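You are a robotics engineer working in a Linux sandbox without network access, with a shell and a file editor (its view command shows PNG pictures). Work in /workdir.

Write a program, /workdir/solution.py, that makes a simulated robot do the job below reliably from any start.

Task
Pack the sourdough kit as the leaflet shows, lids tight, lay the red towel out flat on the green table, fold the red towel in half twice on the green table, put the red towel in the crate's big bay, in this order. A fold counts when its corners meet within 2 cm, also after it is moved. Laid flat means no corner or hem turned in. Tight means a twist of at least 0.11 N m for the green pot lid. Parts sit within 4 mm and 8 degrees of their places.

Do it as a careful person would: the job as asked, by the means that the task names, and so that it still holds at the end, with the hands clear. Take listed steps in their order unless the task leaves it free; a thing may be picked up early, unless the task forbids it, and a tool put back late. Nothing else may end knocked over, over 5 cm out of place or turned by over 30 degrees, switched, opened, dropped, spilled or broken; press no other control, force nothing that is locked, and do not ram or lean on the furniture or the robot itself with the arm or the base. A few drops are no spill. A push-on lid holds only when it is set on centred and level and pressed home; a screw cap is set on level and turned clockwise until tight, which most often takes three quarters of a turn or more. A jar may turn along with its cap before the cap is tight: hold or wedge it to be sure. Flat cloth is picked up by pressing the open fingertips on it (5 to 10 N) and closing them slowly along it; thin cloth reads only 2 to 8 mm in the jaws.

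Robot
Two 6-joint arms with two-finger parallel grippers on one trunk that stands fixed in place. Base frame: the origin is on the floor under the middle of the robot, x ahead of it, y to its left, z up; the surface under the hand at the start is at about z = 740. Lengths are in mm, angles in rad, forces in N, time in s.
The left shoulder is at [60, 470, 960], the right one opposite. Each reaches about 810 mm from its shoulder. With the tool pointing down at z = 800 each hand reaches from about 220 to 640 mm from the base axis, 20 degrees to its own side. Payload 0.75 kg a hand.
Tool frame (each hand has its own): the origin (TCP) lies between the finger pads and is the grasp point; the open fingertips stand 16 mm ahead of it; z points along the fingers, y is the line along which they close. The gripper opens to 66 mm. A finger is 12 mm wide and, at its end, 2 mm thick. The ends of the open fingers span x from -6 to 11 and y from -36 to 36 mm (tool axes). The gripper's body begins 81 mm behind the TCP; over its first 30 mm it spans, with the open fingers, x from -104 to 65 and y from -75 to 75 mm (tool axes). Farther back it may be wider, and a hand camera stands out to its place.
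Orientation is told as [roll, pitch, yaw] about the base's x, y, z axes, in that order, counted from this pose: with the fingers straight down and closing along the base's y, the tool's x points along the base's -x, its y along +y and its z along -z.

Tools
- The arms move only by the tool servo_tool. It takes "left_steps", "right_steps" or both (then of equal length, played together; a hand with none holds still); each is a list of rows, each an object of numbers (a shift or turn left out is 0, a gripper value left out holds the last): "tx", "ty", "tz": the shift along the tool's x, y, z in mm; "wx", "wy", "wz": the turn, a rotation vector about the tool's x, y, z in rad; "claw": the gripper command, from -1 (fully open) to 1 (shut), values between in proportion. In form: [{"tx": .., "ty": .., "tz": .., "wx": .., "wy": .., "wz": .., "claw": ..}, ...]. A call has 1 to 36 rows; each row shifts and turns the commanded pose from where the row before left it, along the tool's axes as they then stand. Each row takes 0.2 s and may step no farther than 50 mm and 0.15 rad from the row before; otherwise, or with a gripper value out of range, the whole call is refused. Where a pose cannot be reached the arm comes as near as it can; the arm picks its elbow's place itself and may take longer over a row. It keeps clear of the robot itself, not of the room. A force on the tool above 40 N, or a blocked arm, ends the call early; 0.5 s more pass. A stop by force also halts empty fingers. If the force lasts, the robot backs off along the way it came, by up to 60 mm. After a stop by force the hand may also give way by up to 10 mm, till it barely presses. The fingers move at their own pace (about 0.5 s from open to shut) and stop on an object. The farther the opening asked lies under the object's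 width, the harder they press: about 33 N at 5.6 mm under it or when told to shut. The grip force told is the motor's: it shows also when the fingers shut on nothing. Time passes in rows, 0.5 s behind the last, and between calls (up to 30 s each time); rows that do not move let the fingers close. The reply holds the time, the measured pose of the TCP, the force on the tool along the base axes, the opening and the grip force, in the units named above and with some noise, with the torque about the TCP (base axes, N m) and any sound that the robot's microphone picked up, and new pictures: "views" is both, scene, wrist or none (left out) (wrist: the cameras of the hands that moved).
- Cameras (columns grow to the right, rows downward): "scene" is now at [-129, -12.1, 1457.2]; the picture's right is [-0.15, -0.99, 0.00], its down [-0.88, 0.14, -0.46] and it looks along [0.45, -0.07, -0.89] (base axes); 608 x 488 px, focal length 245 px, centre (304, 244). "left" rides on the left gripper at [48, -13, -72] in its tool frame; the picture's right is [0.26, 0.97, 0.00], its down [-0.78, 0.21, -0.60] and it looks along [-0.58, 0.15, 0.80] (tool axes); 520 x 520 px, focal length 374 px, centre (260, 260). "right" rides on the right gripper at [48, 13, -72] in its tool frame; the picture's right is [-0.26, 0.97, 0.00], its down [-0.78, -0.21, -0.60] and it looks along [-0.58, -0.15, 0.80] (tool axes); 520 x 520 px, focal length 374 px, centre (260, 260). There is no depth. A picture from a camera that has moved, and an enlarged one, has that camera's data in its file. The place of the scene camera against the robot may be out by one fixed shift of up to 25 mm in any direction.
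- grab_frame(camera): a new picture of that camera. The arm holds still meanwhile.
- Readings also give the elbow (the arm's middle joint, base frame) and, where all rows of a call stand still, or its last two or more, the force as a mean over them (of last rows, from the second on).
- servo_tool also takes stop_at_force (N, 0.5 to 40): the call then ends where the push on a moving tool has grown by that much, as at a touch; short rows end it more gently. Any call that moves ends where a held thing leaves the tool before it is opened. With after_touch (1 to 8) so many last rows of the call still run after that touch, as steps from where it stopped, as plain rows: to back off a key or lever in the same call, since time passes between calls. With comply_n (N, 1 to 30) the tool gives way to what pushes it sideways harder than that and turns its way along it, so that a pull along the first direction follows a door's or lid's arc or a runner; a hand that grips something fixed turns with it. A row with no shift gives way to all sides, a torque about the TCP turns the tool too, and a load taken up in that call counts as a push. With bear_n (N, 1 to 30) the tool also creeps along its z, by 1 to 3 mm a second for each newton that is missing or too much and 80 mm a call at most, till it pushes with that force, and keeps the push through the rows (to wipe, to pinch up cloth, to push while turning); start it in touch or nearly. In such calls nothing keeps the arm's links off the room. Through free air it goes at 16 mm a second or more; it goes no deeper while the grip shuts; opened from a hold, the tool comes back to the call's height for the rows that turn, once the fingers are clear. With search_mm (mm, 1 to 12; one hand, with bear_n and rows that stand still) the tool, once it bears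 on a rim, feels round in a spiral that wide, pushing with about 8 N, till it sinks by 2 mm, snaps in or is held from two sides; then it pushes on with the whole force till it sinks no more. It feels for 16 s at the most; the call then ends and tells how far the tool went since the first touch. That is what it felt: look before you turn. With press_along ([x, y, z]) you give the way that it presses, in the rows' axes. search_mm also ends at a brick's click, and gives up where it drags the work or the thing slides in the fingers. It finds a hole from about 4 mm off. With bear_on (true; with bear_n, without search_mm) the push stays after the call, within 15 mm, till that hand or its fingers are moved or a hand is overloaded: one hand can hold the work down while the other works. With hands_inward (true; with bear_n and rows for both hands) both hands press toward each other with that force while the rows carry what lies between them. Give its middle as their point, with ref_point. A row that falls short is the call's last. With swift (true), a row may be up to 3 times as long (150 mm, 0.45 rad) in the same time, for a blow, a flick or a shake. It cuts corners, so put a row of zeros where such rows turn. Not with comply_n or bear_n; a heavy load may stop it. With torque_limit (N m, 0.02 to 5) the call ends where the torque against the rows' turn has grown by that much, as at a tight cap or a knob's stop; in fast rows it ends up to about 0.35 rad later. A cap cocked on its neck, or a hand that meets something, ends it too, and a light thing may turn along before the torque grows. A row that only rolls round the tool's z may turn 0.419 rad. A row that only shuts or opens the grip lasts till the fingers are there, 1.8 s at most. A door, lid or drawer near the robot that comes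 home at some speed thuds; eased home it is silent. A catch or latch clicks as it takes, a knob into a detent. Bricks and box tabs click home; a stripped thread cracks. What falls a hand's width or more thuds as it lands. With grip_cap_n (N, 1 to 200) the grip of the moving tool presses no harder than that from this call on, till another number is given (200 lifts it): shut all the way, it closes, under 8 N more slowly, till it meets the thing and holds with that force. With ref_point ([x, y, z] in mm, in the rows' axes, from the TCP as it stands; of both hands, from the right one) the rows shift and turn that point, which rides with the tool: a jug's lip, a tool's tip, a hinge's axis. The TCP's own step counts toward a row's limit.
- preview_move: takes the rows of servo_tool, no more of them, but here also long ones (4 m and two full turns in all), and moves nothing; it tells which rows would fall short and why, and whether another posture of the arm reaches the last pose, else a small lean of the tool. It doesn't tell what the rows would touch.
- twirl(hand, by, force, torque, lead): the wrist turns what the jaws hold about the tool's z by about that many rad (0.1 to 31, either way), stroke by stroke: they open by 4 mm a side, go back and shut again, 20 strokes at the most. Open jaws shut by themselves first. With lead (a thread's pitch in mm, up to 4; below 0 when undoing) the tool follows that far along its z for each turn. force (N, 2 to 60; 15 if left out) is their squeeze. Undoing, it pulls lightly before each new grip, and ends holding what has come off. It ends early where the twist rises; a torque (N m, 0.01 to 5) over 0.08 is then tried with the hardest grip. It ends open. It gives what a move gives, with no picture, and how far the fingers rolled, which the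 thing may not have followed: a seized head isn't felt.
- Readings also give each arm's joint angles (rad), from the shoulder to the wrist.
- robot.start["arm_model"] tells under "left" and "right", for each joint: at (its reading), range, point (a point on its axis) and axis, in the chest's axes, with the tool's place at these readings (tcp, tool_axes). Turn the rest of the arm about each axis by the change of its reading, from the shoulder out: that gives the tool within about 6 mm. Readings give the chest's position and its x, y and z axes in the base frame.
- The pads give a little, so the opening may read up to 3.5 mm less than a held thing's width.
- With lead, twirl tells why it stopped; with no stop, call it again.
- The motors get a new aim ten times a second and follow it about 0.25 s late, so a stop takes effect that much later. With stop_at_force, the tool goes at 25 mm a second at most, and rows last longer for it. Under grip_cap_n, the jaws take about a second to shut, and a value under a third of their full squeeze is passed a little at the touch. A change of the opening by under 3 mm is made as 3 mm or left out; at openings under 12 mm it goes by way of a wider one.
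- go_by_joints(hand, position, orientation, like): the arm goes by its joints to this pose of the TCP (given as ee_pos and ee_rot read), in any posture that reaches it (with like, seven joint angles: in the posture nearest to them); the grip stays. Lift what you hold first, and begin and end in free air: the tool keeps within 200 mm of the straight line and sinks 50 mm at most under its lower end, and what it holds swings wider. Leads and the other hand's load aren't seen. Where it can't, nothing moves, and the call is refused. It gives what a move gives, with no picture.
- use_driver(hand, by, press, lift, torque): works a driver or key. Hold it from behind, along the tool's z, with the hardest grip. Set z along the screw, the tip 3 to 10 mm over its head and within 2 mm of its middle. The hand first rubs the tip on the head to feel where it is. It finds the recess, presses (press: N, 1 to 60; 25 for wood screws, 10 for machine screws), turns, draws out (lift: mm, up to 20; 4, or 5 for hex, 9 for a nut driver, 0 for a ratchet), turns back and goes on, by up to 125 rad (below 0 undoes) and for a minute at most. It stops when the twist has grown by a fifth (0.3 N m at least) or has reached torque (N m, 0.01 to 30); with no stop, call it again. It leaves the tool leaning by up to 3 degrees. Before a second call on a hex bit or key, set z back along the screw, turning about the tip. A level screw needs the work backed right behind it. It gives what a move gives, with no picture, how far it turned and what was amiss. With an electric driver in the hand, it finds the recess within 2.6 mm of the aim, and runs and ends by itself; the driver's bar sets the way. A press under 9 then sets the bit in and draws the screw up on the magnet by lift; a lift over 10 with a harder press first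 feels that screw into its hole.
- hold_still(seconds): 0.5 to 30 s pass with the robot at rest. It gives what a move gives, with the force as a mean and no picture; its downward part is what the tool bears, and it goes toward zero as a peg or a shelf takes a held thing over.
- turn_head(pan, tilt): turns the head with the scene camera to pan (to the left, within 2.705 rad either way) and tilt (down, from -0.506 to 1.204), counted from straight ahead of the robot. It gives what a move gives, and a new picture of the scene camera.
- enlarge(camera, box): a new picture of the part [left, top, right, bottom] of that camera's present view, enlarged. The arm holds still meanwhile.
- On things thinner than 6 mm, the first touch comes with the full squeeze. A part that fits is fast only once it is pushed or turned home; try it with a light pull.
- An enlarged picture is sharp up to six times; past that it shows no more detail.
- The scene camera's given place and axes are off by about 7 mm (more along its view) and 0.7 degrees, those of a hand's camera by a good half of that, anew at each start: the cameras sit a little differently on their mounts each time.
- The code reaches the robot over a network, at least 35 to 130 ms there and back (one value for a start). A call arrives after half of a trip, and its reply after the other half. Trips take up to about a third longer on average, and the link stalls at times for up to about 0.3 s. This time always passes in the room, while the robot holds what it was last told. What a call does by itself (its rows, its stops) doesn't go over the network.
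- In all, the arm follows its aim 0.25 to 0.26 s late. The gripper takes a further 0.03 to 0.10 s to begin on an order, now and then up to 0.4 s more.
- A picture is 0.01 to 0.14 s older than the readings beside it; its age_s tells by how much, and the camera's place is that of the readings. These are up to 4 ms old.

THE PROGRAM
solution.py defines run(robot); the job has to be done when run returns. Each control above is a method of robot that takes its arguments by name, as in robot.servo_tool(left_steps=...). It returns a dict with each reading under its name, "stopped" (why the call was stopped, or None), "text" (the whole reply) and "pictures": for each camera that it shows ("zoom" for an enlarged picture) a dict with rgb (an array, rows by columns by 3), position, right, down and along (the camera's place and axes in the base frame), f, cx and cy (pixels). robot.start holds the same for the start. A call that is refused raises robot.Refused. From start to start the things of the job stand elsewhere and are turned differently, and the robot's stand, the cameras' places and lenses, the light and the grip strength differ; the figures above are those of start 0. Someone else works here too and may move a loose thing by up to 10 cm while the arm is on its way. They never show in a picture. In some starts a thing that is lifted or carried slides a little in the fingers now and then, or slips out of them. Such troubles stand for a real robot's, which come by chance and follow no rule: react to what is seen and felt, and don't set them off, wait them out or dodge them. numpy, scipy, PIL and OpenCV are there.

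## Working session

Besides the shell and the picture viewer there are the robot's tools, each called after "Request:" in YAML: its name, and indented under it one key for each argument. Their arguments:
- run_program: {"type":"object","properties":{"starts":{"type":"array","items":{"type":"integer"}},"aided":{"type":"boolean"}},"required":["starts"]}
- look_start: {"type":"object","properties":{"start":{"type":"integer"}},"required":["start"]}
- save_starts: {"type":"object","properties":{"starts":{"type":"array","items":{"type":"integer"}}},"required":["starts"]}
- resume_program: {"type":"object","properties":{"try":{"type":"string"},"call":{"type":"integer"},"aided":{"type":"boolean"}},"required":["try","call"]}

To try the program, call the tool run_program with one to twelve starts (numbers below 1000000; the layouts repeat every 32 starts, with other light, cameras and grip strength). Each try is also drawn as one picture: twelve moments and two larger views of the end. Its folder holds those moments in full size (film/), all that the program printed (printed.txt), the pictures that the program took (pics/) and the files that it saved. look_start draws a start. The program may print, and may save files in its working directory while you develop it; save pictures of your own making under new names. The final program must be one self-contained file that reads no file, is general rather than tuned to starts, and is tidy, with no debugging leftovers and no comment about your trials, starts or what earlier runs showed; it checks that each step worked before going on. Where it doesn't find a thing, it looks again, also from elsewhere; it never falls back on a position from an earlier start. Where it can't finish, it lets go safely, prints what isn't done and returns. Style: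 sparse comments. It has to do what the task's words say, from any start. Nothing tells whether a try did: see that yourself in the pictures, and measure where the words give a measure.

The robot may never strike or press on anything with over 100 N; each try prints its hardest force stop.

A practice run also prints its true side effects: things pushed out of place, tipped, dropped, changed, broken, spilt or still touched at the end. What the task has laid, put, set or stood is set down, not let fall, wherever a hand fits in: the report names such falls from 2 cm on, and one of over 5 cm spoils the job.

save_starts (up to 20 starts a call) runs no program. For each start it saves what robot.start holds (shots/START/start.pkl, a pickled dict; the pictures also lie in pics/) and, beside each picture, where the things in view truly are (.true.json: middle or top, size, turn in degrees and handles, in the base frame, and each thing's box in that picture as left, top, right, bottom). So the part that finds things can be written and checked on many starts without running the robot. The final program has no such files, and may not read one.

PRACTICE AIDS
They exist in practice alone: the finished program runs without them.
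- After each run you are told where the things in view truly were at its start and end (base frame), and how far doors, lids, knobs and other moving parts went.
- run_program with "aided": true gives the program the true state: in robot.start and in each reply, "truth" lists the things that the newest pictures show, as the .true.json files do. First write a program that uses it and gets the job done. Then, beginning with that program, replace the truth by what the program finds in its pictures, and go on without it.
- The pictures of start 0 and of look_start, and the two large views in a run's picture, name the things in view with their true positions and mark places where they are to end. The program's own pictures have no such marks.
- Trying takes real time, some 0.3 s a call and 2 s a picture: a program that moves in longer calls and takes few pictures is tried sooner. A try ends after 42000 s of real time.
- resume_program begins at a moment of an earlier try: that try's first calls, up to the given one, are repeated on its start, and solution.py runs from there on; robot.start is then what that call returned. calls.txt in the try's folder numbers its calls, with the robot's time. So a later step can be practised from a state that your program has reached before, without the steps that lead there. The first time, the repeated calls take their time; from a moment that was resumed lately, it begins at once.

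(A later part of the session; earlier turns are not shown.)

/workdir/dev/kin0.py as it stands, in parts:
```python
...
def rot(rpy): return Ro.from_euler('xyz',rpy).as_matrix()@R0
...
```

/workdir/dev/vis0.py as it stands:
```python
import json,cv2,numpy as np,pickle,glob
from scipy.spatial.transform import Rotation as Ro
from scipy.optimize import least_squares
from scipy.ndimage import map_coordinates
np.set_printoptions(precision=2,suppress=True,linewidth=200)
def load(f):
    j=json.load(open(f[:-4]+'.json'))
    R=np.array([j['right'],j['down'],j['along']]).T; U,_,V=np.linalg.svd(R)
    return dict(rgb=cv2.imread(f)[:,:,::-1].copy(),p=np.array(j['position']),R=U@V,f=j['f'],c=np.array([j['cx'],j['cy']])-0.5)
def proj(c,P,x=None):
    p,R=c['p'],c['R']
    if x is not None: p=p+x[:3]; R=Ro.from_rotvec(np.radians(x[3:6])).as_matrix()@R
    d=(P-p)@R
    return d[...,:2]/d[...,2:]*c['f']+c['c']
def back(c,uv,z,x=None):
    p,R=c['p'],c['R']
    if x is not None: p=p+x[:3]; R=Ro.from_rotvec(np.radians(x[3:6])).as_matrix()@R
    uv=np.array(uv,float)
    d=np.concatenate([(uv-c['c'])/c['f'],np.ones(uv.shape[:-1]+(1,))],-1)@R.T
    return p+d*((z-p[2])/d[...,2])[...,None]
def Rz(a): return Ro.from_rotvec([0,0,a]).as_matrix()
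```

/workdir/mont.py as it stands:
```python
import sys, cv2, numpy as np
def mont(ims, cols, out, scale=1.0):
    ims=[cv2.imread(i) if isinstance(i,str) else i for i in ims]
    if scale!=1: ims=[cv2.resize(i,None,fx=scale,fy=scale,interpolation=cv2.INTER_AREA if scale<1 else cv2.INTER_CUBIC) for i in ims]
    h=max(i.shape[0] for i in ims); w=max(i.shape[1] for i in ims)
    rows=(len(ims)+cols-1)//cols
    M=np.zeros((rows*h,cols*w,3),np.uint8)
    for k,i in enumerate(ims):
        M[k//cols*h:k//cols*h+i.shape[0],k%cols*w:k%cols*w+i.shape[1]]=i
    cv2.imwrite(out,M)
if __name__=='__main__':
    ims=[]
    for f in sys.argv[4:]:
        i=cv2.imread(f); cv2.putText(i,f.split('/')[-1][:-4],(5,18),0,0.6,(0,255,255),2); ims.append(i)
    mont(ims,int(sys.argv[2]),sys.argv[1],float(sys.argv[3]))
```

View /workdir/v/a.png

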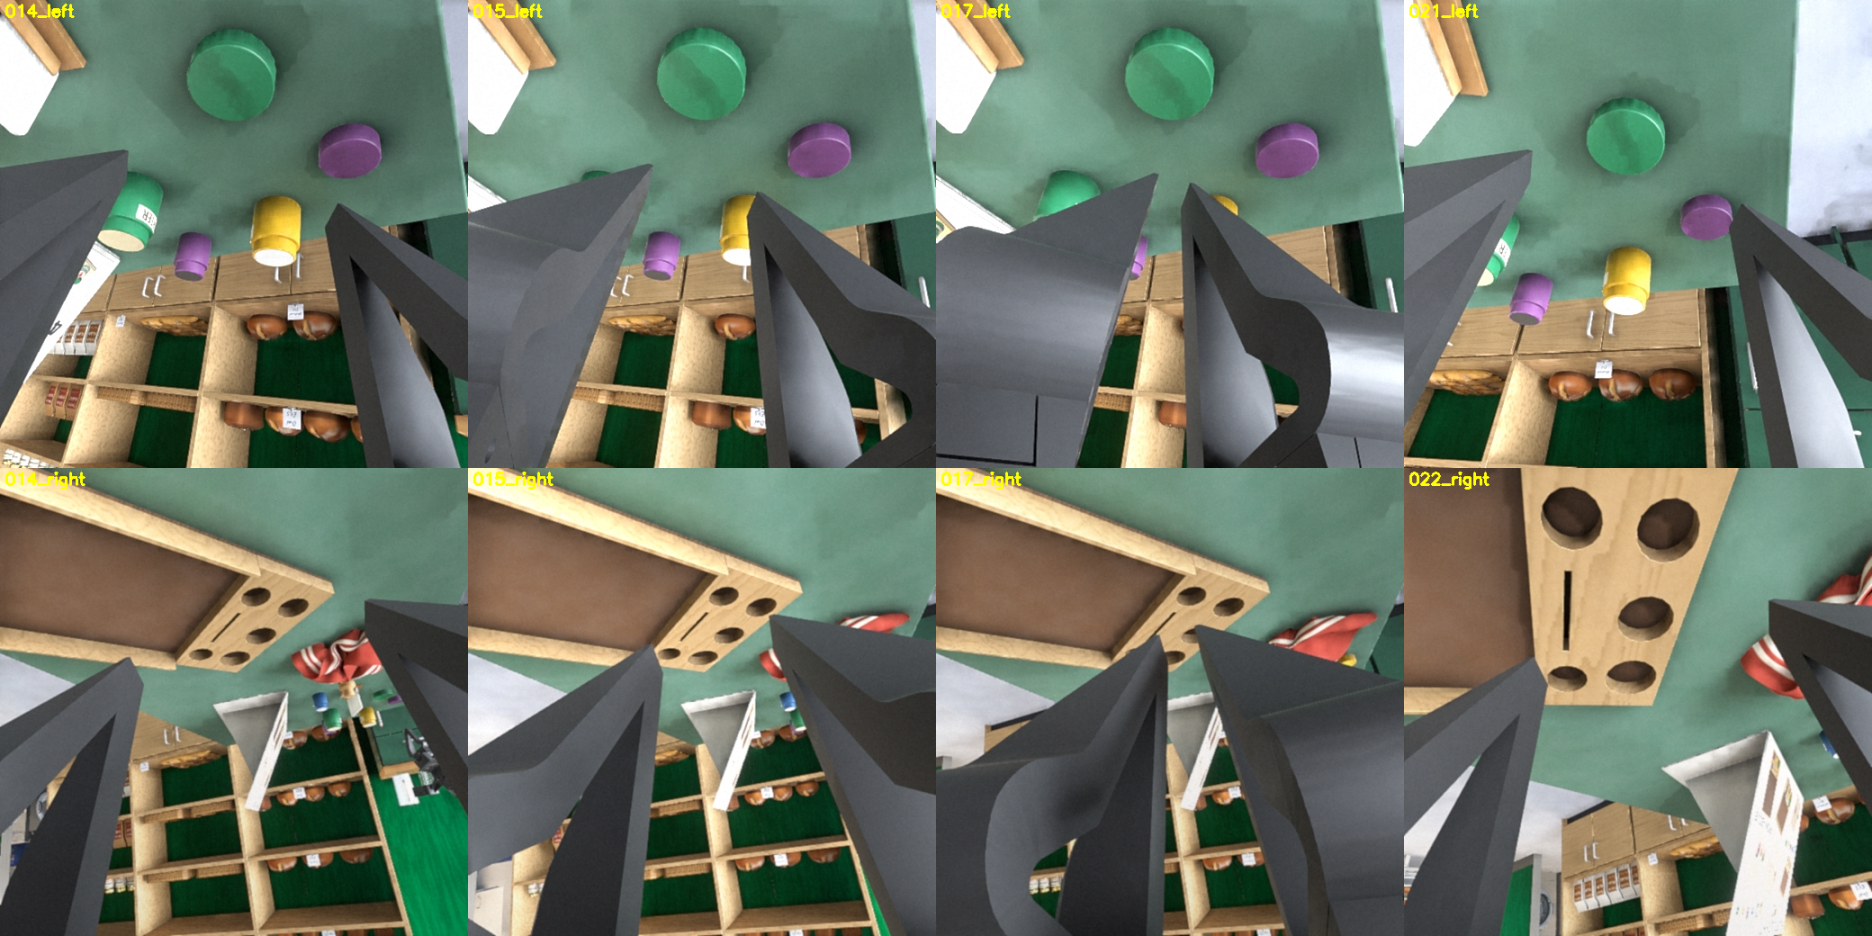

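```bash
cd /workdir && P=runs/004_start0/pics; python3 mont.py v/a.png 4 0.75 $(ls $P/*zoom.png | tail -13 | head -12); python3 -c "
import pickle
L=pickle.load(open('runs/006_start11/log.pkl','rb'))
for t in L[1][2]['truth']: print(t)
"; cat runs/006_start11/calls.txt | cut -c1-150 | head -30
```

```text
{'name': 'sourdough kit crate', 'centre': [723.0, -288.0, 758.0], 'size': [252.0, 390.0, 36.0], 'yaw': -143.0, 'tilt': 0, 'foot_top_z': [740.0, 776.0]}
{'name': 'starter pot', 'centre': [570.0, 463.0, 771.0], 'size': [52.0, 52.0, 62.0], 'yaw': -125.0, 'tilt': 0, 'foot_top_z': [740.0, 802.0]}
{'name': 'flour pot', 'centre': [460.0, 553.0, 768.0], 'size': [47.0, 47.0, 56.0], 'yaw': 88.0, 'tilt': 0, 'foot_top_z': [740.0, 796.0]}
{'name': 'seed pot', 'centre': [589.0, 577.0, 765.0], 'size': [42.0, 42.0, 50.0], 'yaw': 176.0, 'tilt': 0, 'foot_top_z': [740.0, 790.0]}
{'name': 'salt pot', 'centre': [582.0, 272.0, 762.0], 'size': [37.0, 37.0, 44.0], 'yaw': 130.0, 'tilt': 0, 'foot_top_z': [740.0, 784.0]}
{'name': 'round flour brush', 'centre': [508.0, 181.0, 768.0], 'size': [38.0, 38.0, 56.0], 'yaw': 80.0, 'tilt': 0, 'foot_top_z': [740.0, 796.0]}
{'name': 'small bowl scraper', 'centre': [498.0, 305.0, 776.0], 'size': [80.0, 4.0, 60.0], 'yaw': -110.0, 'tilt': 0, 'foot_top_z': [746.0, 806.0]}
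{'name': 'green pot lid', 'centre': [412.0, 402.0, 747.0], 'size': [54.0, 54.0, 15.0], 'yaw': -19.0, 'tilt': 0, 'foot_top_z': [740.0, 755.0]}
{'name': 'yellow pot lid', 'centre': [363.0, 191.0, 747.0], 'size': [49.0, 49.0, 15.0], 'yaw': 36.0, 'tilt': 0, 'foot_top_z': [740.0, 755.0]}
{'name': 'purple pot lid', 'centre': [370.0, 497.0, 747.0], 'size': [44.0, 44.0, 15.0], 'yaw': 50.0, 'tilt': 0, 'foot_top_z': [740.0, 755.0]}
{'name': 'blue pot lid', 'centre': [367.0, 288.0, 747.0], 'size': [39.0, 39.0, 15.0], 'yaw': 13.0, 'tilt': 0, 'foot_top_z': [740.0, 755.0]}
{'name': 'red towel', 'centre': [480.0, 32.0, 759.0], 'corners': [[584.0, 68.0, 742.0], [385.0, 145.0, 751.0], [333.0, -17.0, 753.0], [588.0, -23.0, 741.0]], 'top_z': 798.0, 'own_corners': [[531.0, 81.0, 741.0], [600.0, -16.0, 741.0], [401.0, 23.0, 741.0], [385.0, 145.0, 751.0]], 'lies_open': 0.27}
{'name': 'green table', 'top': [650.0, 30.0, 740.0], 'size': [1180.0, 680.0], 'yaw': -90.0}
{'name': "crate's big bay", 'top': [760.0, -338.0, 745.0], 'size': [236.0, 250.0], 'yaw': -143.0}
{'name': 'scraper rest', 'centre': [498.0, 305.0, 749.0], 'size': [80.0, 40.0, 18.0], 'yaw': -110.0, 'tilt': 0, 'foot_top_z': [740.0, 758.0]}
1 2.8 s servo_tool
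2 4.0 s turn_head
3 4.1 s grab_frame
4 4.2 s enlarge
5 4.4 s enlarge
6 4.5 s enlarge
7 4.7 s enlarge
8 4.8 s enlarge
9 4.9 s enlarge
10 5.0 s enlarge
11 5.2 s enlarge
12 5.3 s enlarge
13 5.5 s enlarge
14 8.9 s servo_tool
15 10.2 s servo_tool
16 11.4 s servo_tool
17 13.7 s servo_tool
18 16.6 s servo_tool
19 19.8 s servo_tool
20 22.6 s servo_tool
21 25.1 s servo_tool
22 27.1 s servo_tool
23 29.2 s servo_tool
24 32.9 s servo_tool
25 36.5 s servo_tool
26 40.4 s servo_tool
27 44.0 s servo_tool
28 48.9 s servo_tool
29 54.2 s servo_tool
30 56.8 s servo_tool
```

View /workdir/v/a.png

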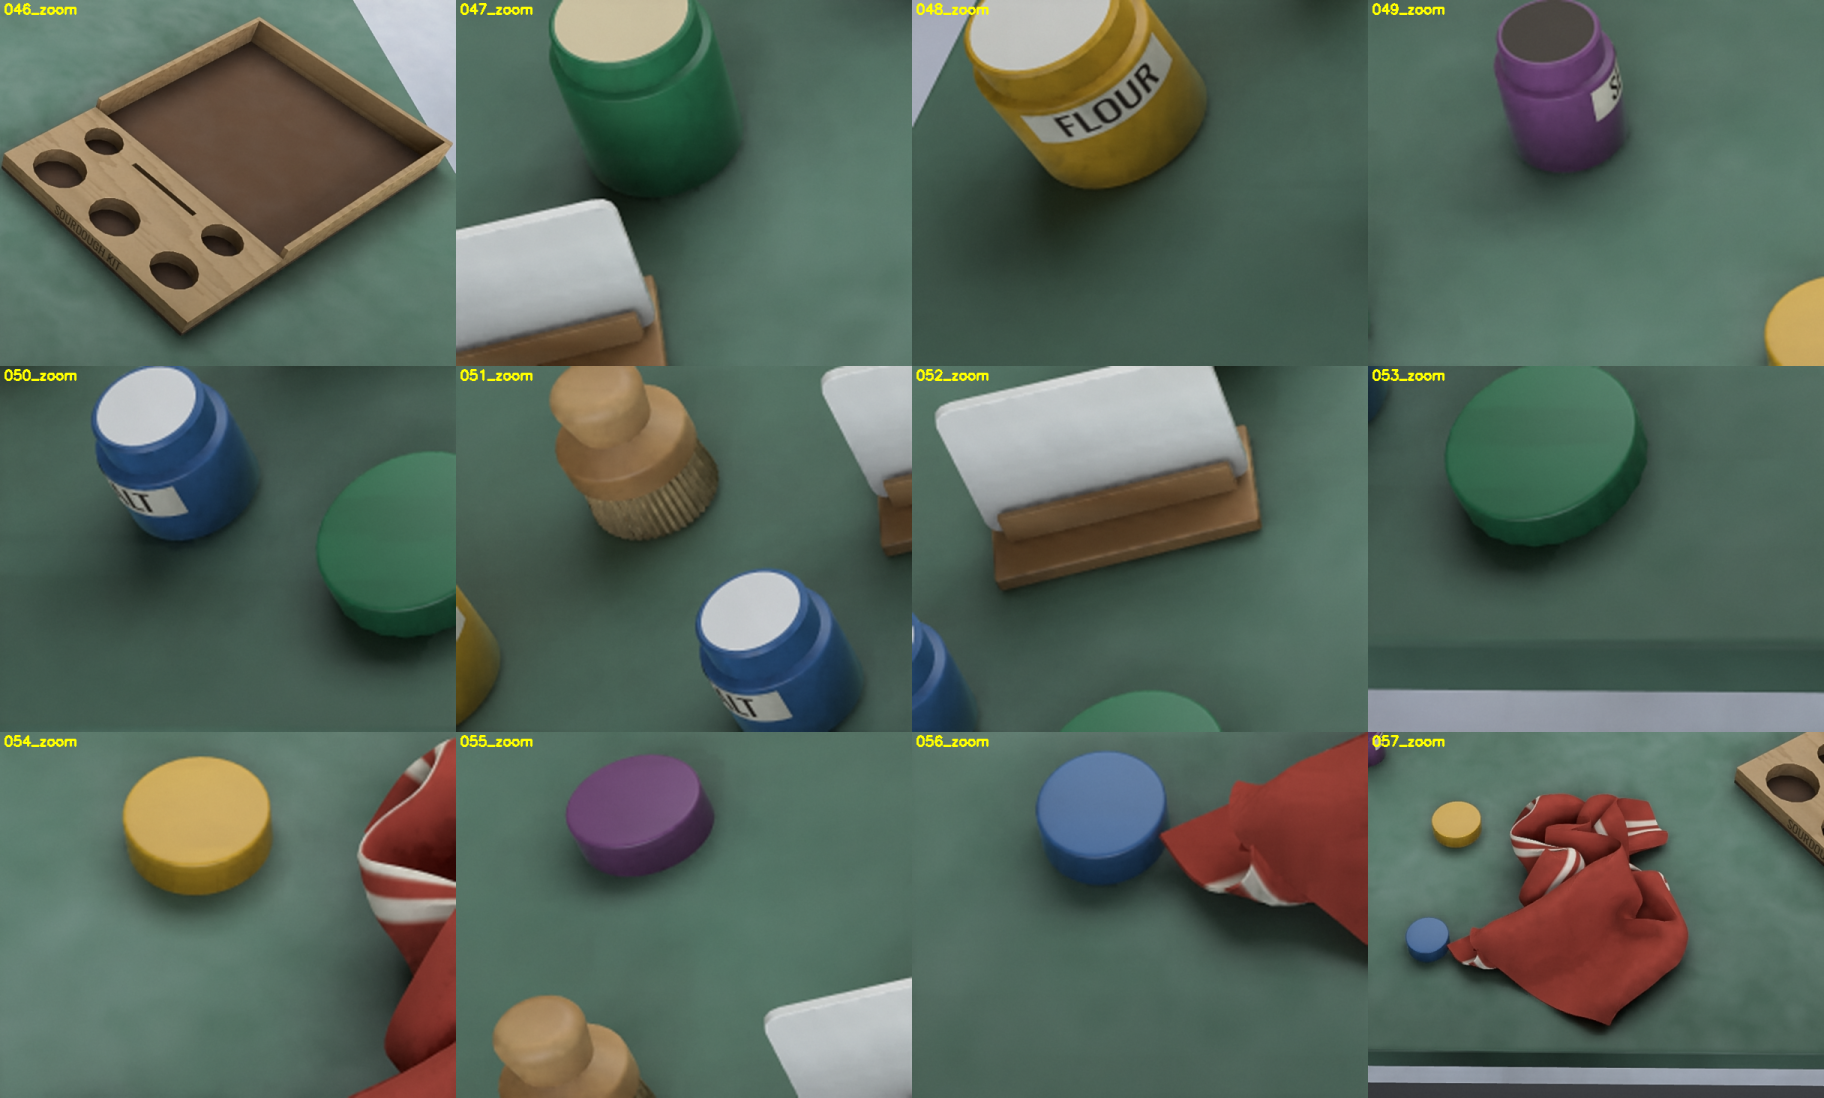

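```bash
cd /workdir && cat > dev/col0.py <<'E'
import sys; sys.path.insert(0,'dev')
from vis0 import *
ims=[]
for s in (1,3,5,8,11,15,23,24):
  for fs in (['007_zoom','008_zoom','009_zoom','010_zoom','011_zoom','012_zoom','013_zoom'],[f.split('/')[-1][:-4] for f in sorted(glob.glob(f'runs/006_start{s}/pics/*left.png'))[5:15]],[f.split('/')[-1][:-4] for f in sorted(glob.glob(f'runs/006_start{s}/pics/*right.png'))[5:15]]):
    H=np.zeros((300,300)); tab=[]
    for f in fs:
        I=cv2.GaussianBlur(cv2.imread(f'runs/006_start{s}/pics/{f}.png')[:,:,::-1].astype(np.float32),(0,0),1.2)
        if 'zoom' not in f: I=I[:230]
        L=np.log(I+6); u=L[...,0]-L[...,1]; v=L[...,2]-L[...,1]
        H+=np.histogram2d(v.ravel(),u.ravel(),300,[[-1.5,1.5]]*2)[0]
        m=(u<-.12)&(u>-.6)&(v<.05)&(v>-.4); tab.append([np.median(u[m]),np.median(v[m]),np.median(I[m][:,1])])
    print(s,fs[0],np.mean(tab,0),np.std(tab,0))
    h=cv2.applyColorMap(np.uint8(np.clip(np.log(H+1)*30,0,255)),cv2.COLORMAP_JET); h[::50]=80; h[:,::50]=80; ims.append(h)
sys.path.insert(0,'.'); from mont import mont; mont(ims,6,'v/a.png')
E
python3 dev/col0.py
```

```text
1 007_zoom [ -0.27  -0.09 140.4 ] [ 0.02  0.01 10.73]
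1 019_left [ -0.23  -0.14 158.58] [0.01 0.01 4.15]
1 019_right [ -0.28  -0.12 159.49] [ 0.03  0.01 18.17]
3 007_zoom [-0.25 -0.19 95.27] [ 0.01  0.03 25.54]
3 019_left [-0.25 -0.2  91.3 ] [ 0.01  0.01 22.8 ]
3 019_right [ -0.23  -0.17 127.86] [ 0.01  0.02 34.17]
5 007_zoom [-0.26 -0.17 83.94] [0.01 0.01 8.26]
5 019_left [-0.24 -0.2  81.22] [0.01 0.01 8.78]
5 019_right [-0.27 -0.17 99.54] [ 0.    0.   15.24]
8 007_zoom [ -0.29  -0.14 109.98] [ 0.01  0.01 13.3 ]
8 019_left [-0.28 -0.14 99.19] [ 0.01  0.01 10.09]
8 019_right [ -0.28  -0.15 126.48] [ 0.01  0.   15.03]
11 007_zoom [ -0.27  -0.11 101.15] [ 0.01  0.01 11.77]
11 019_left [ -0.28  -0.13 114.23] [ 0.01  0.   20.12]
11 019_right [ -0.27  -0.13 154.3 ] [ 0.01  0.01 12.75]
15 007_zoom [ -0.17  -0.15 100.94] [ 0.01  0.03 17.3 ]
15 019_left [ -0.21  -0.2  118.12] [0.01 0.01 8.62]
15 019_right [ -0.22  -0.13 115.4 ] [ 0.01  0.02 14.49]
23 007_zoom [ -0.26  -0.16 118.61] [ 0.01  0.02 17.61]
23 019_left [ -0.24  -0.18 126.79] [ 0.01  0.02 16.1 ]
23 019_right [ -0.24  -0.17 121.51] [ 0.01  0.02 32.75]
24 007_zoom [ -0.27  -0.16 102.16] [0.01 0.01 9.29]
24 019_left [-0.29 -0.13 83.69] [0.   0.01 8.42]
24 019_right [ -0.29  -0.13 110.97] [ 0.01  0.02 18.91]
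```

View /workdir/v/a.png

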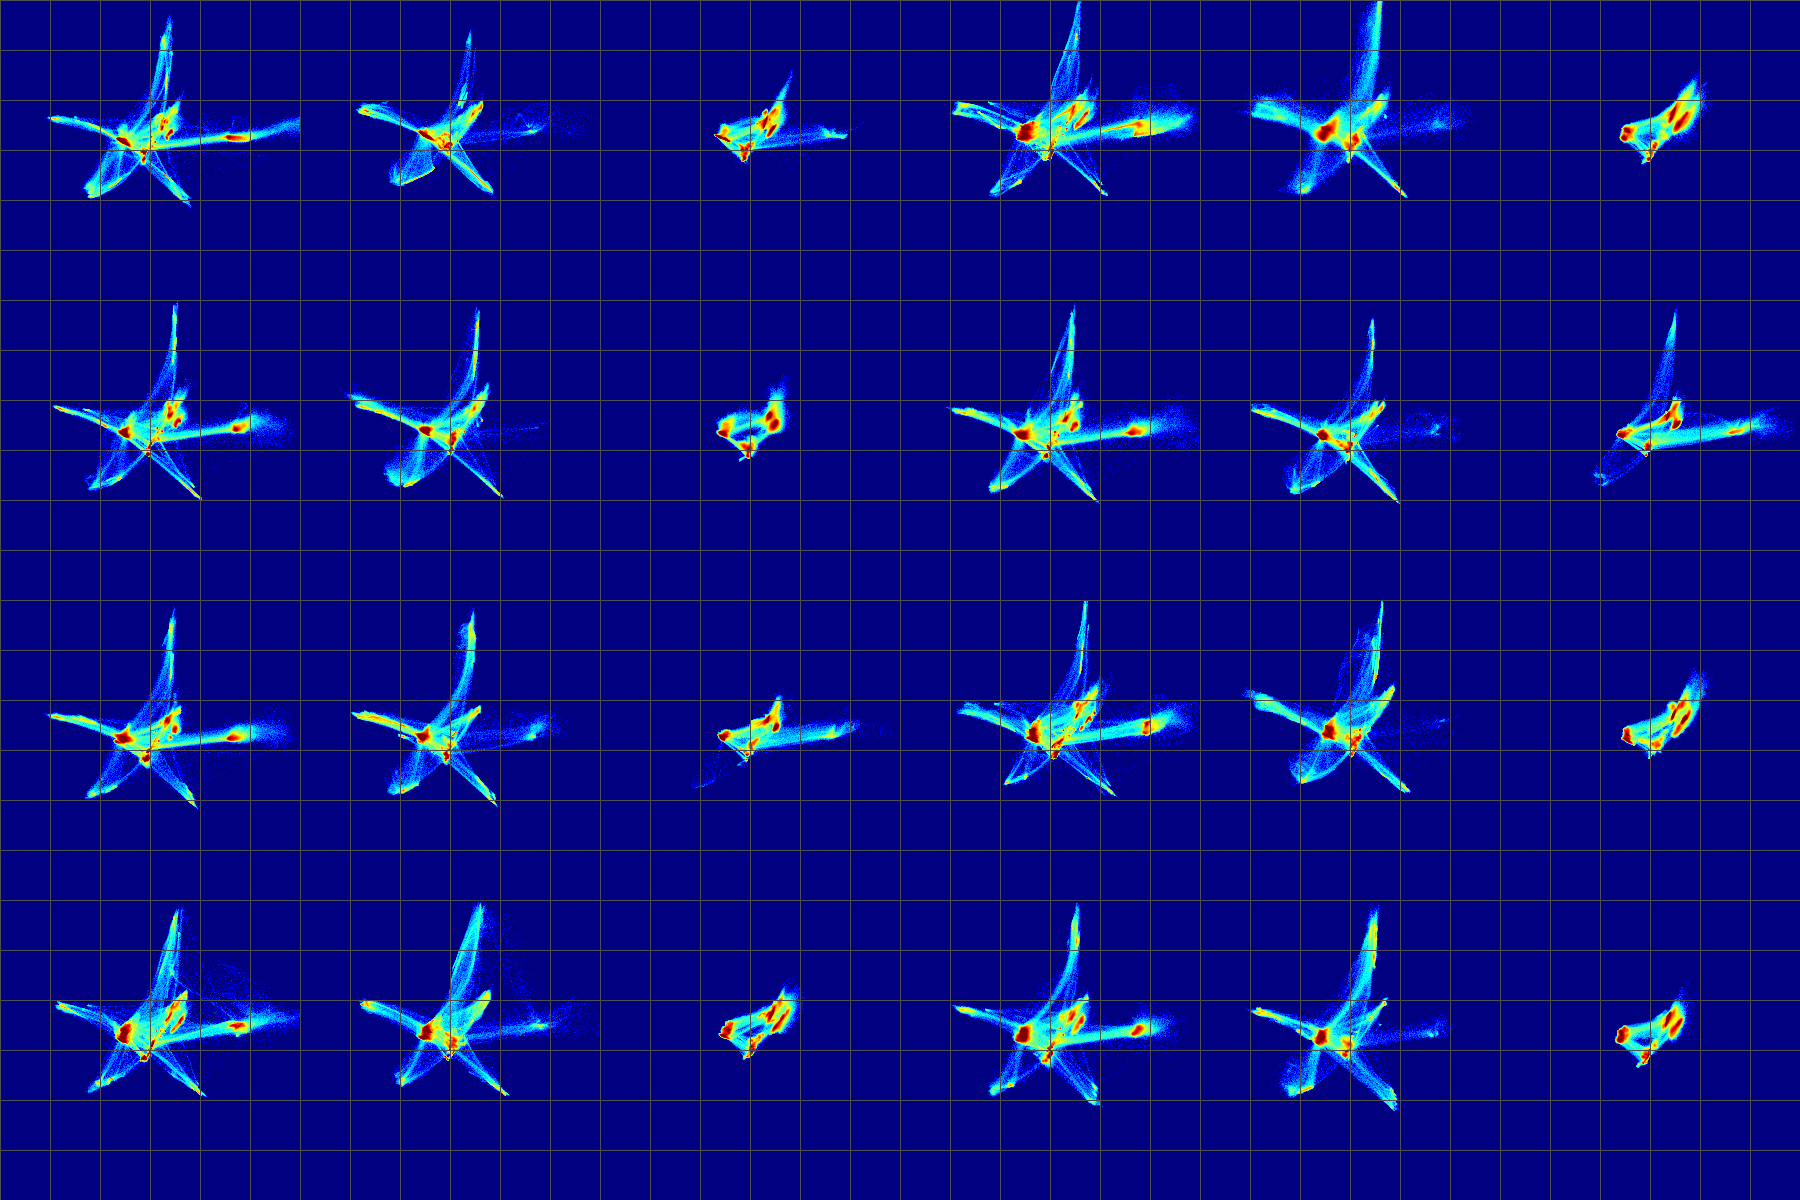

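```bash
cd /workdir && cat > dev/fin0.py <<'E'
import sys; sys.path.insert(0,'dev'); sys.path.insert(0,'.')
from kin0 import *
from mont import mont
ims=[]
s=1
L=[l for l in pickle.load(open(f'runs/006_start{s}/log.pkl','rb')) if l[1].get('views')=='wrist']
for h in('left','right'):
    F=sorted(glob.glob(f'runs/006_start{s}/pics/*{h}.png'))[1:]
    for i in (0,1,2):
        c=load(F[i]); r=L[i][2]; R=rot(r[h+'_ee_rot']); p=np.array(r[h+'_ee_pos']); w=r[h+'_grip_width']/2
        print(h,w,R.T@(c['p']-p),(R.T@c['R']).T.round(4).tolist(),c['f'])
        I=cv2.resize(c['rgb'][100:360,100:420,::-1],None,fx=2,fy=2,interpolation=cv2.INTER_CUBIC)
        for sg in(-1,1):
            for x,z in((-6,16),(6,16),(-6,0),(6,0)):
                u=(proj(c,p+R@[x,sg*w,z])-100+.5)*2; cv2.circle(I,tuple(u.astype(int)),2,(0,0,255),-1)
        ims.append(I)
mont(ims,3,'v/a.png')
E
python3 dev/fin0.py
```

```text
left 33.0 [ 48.55 -12.52 -72.94] [[0.257, 0.9664, 0.0008], [-0.7764, 0.207, -0.5953], [-0.5755, 0.1524, 0.8035]] 374.5
left 16.5 [ 48.67 -12.66 -72.84] [[0.2569, 0.9664, 0.0001], [-0.7755, 0.2062, -0.5967], [-0.5767, 0.1532, 0.8025]] 374.5
left 4.95 [ 48.57 -12.71 -72.76] [[0.2573, 0.9663, 0.0009], [-0.7756, 0.2071, -0.5962], [-0.5764, 0.1527, 0.8028]] 374.5
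right 33.0 [ 48.47  12.86 -73.51] [[-0.2545, 0.9671, -0.0], [-0.7764, -0.2043, -0.5962], [-0.5766, -0.1517, 0.8028]] 374.5
right 16.5 [ 48.45  12.92 -73.52] [[-0.2549, 0.967, 0.0002], [-0.7762, -0.2045, -0.5964], [-0.5767, -0.1522, 0.8027]] 374.5
right 4.95 [ 48.34  12.97 -73.22] [[-0.2556, 0.9668, 0.0004], [-0.777, -0.2052, -0.5952], [-0.5753, -0.1524, 0.8036]] 374.5
```

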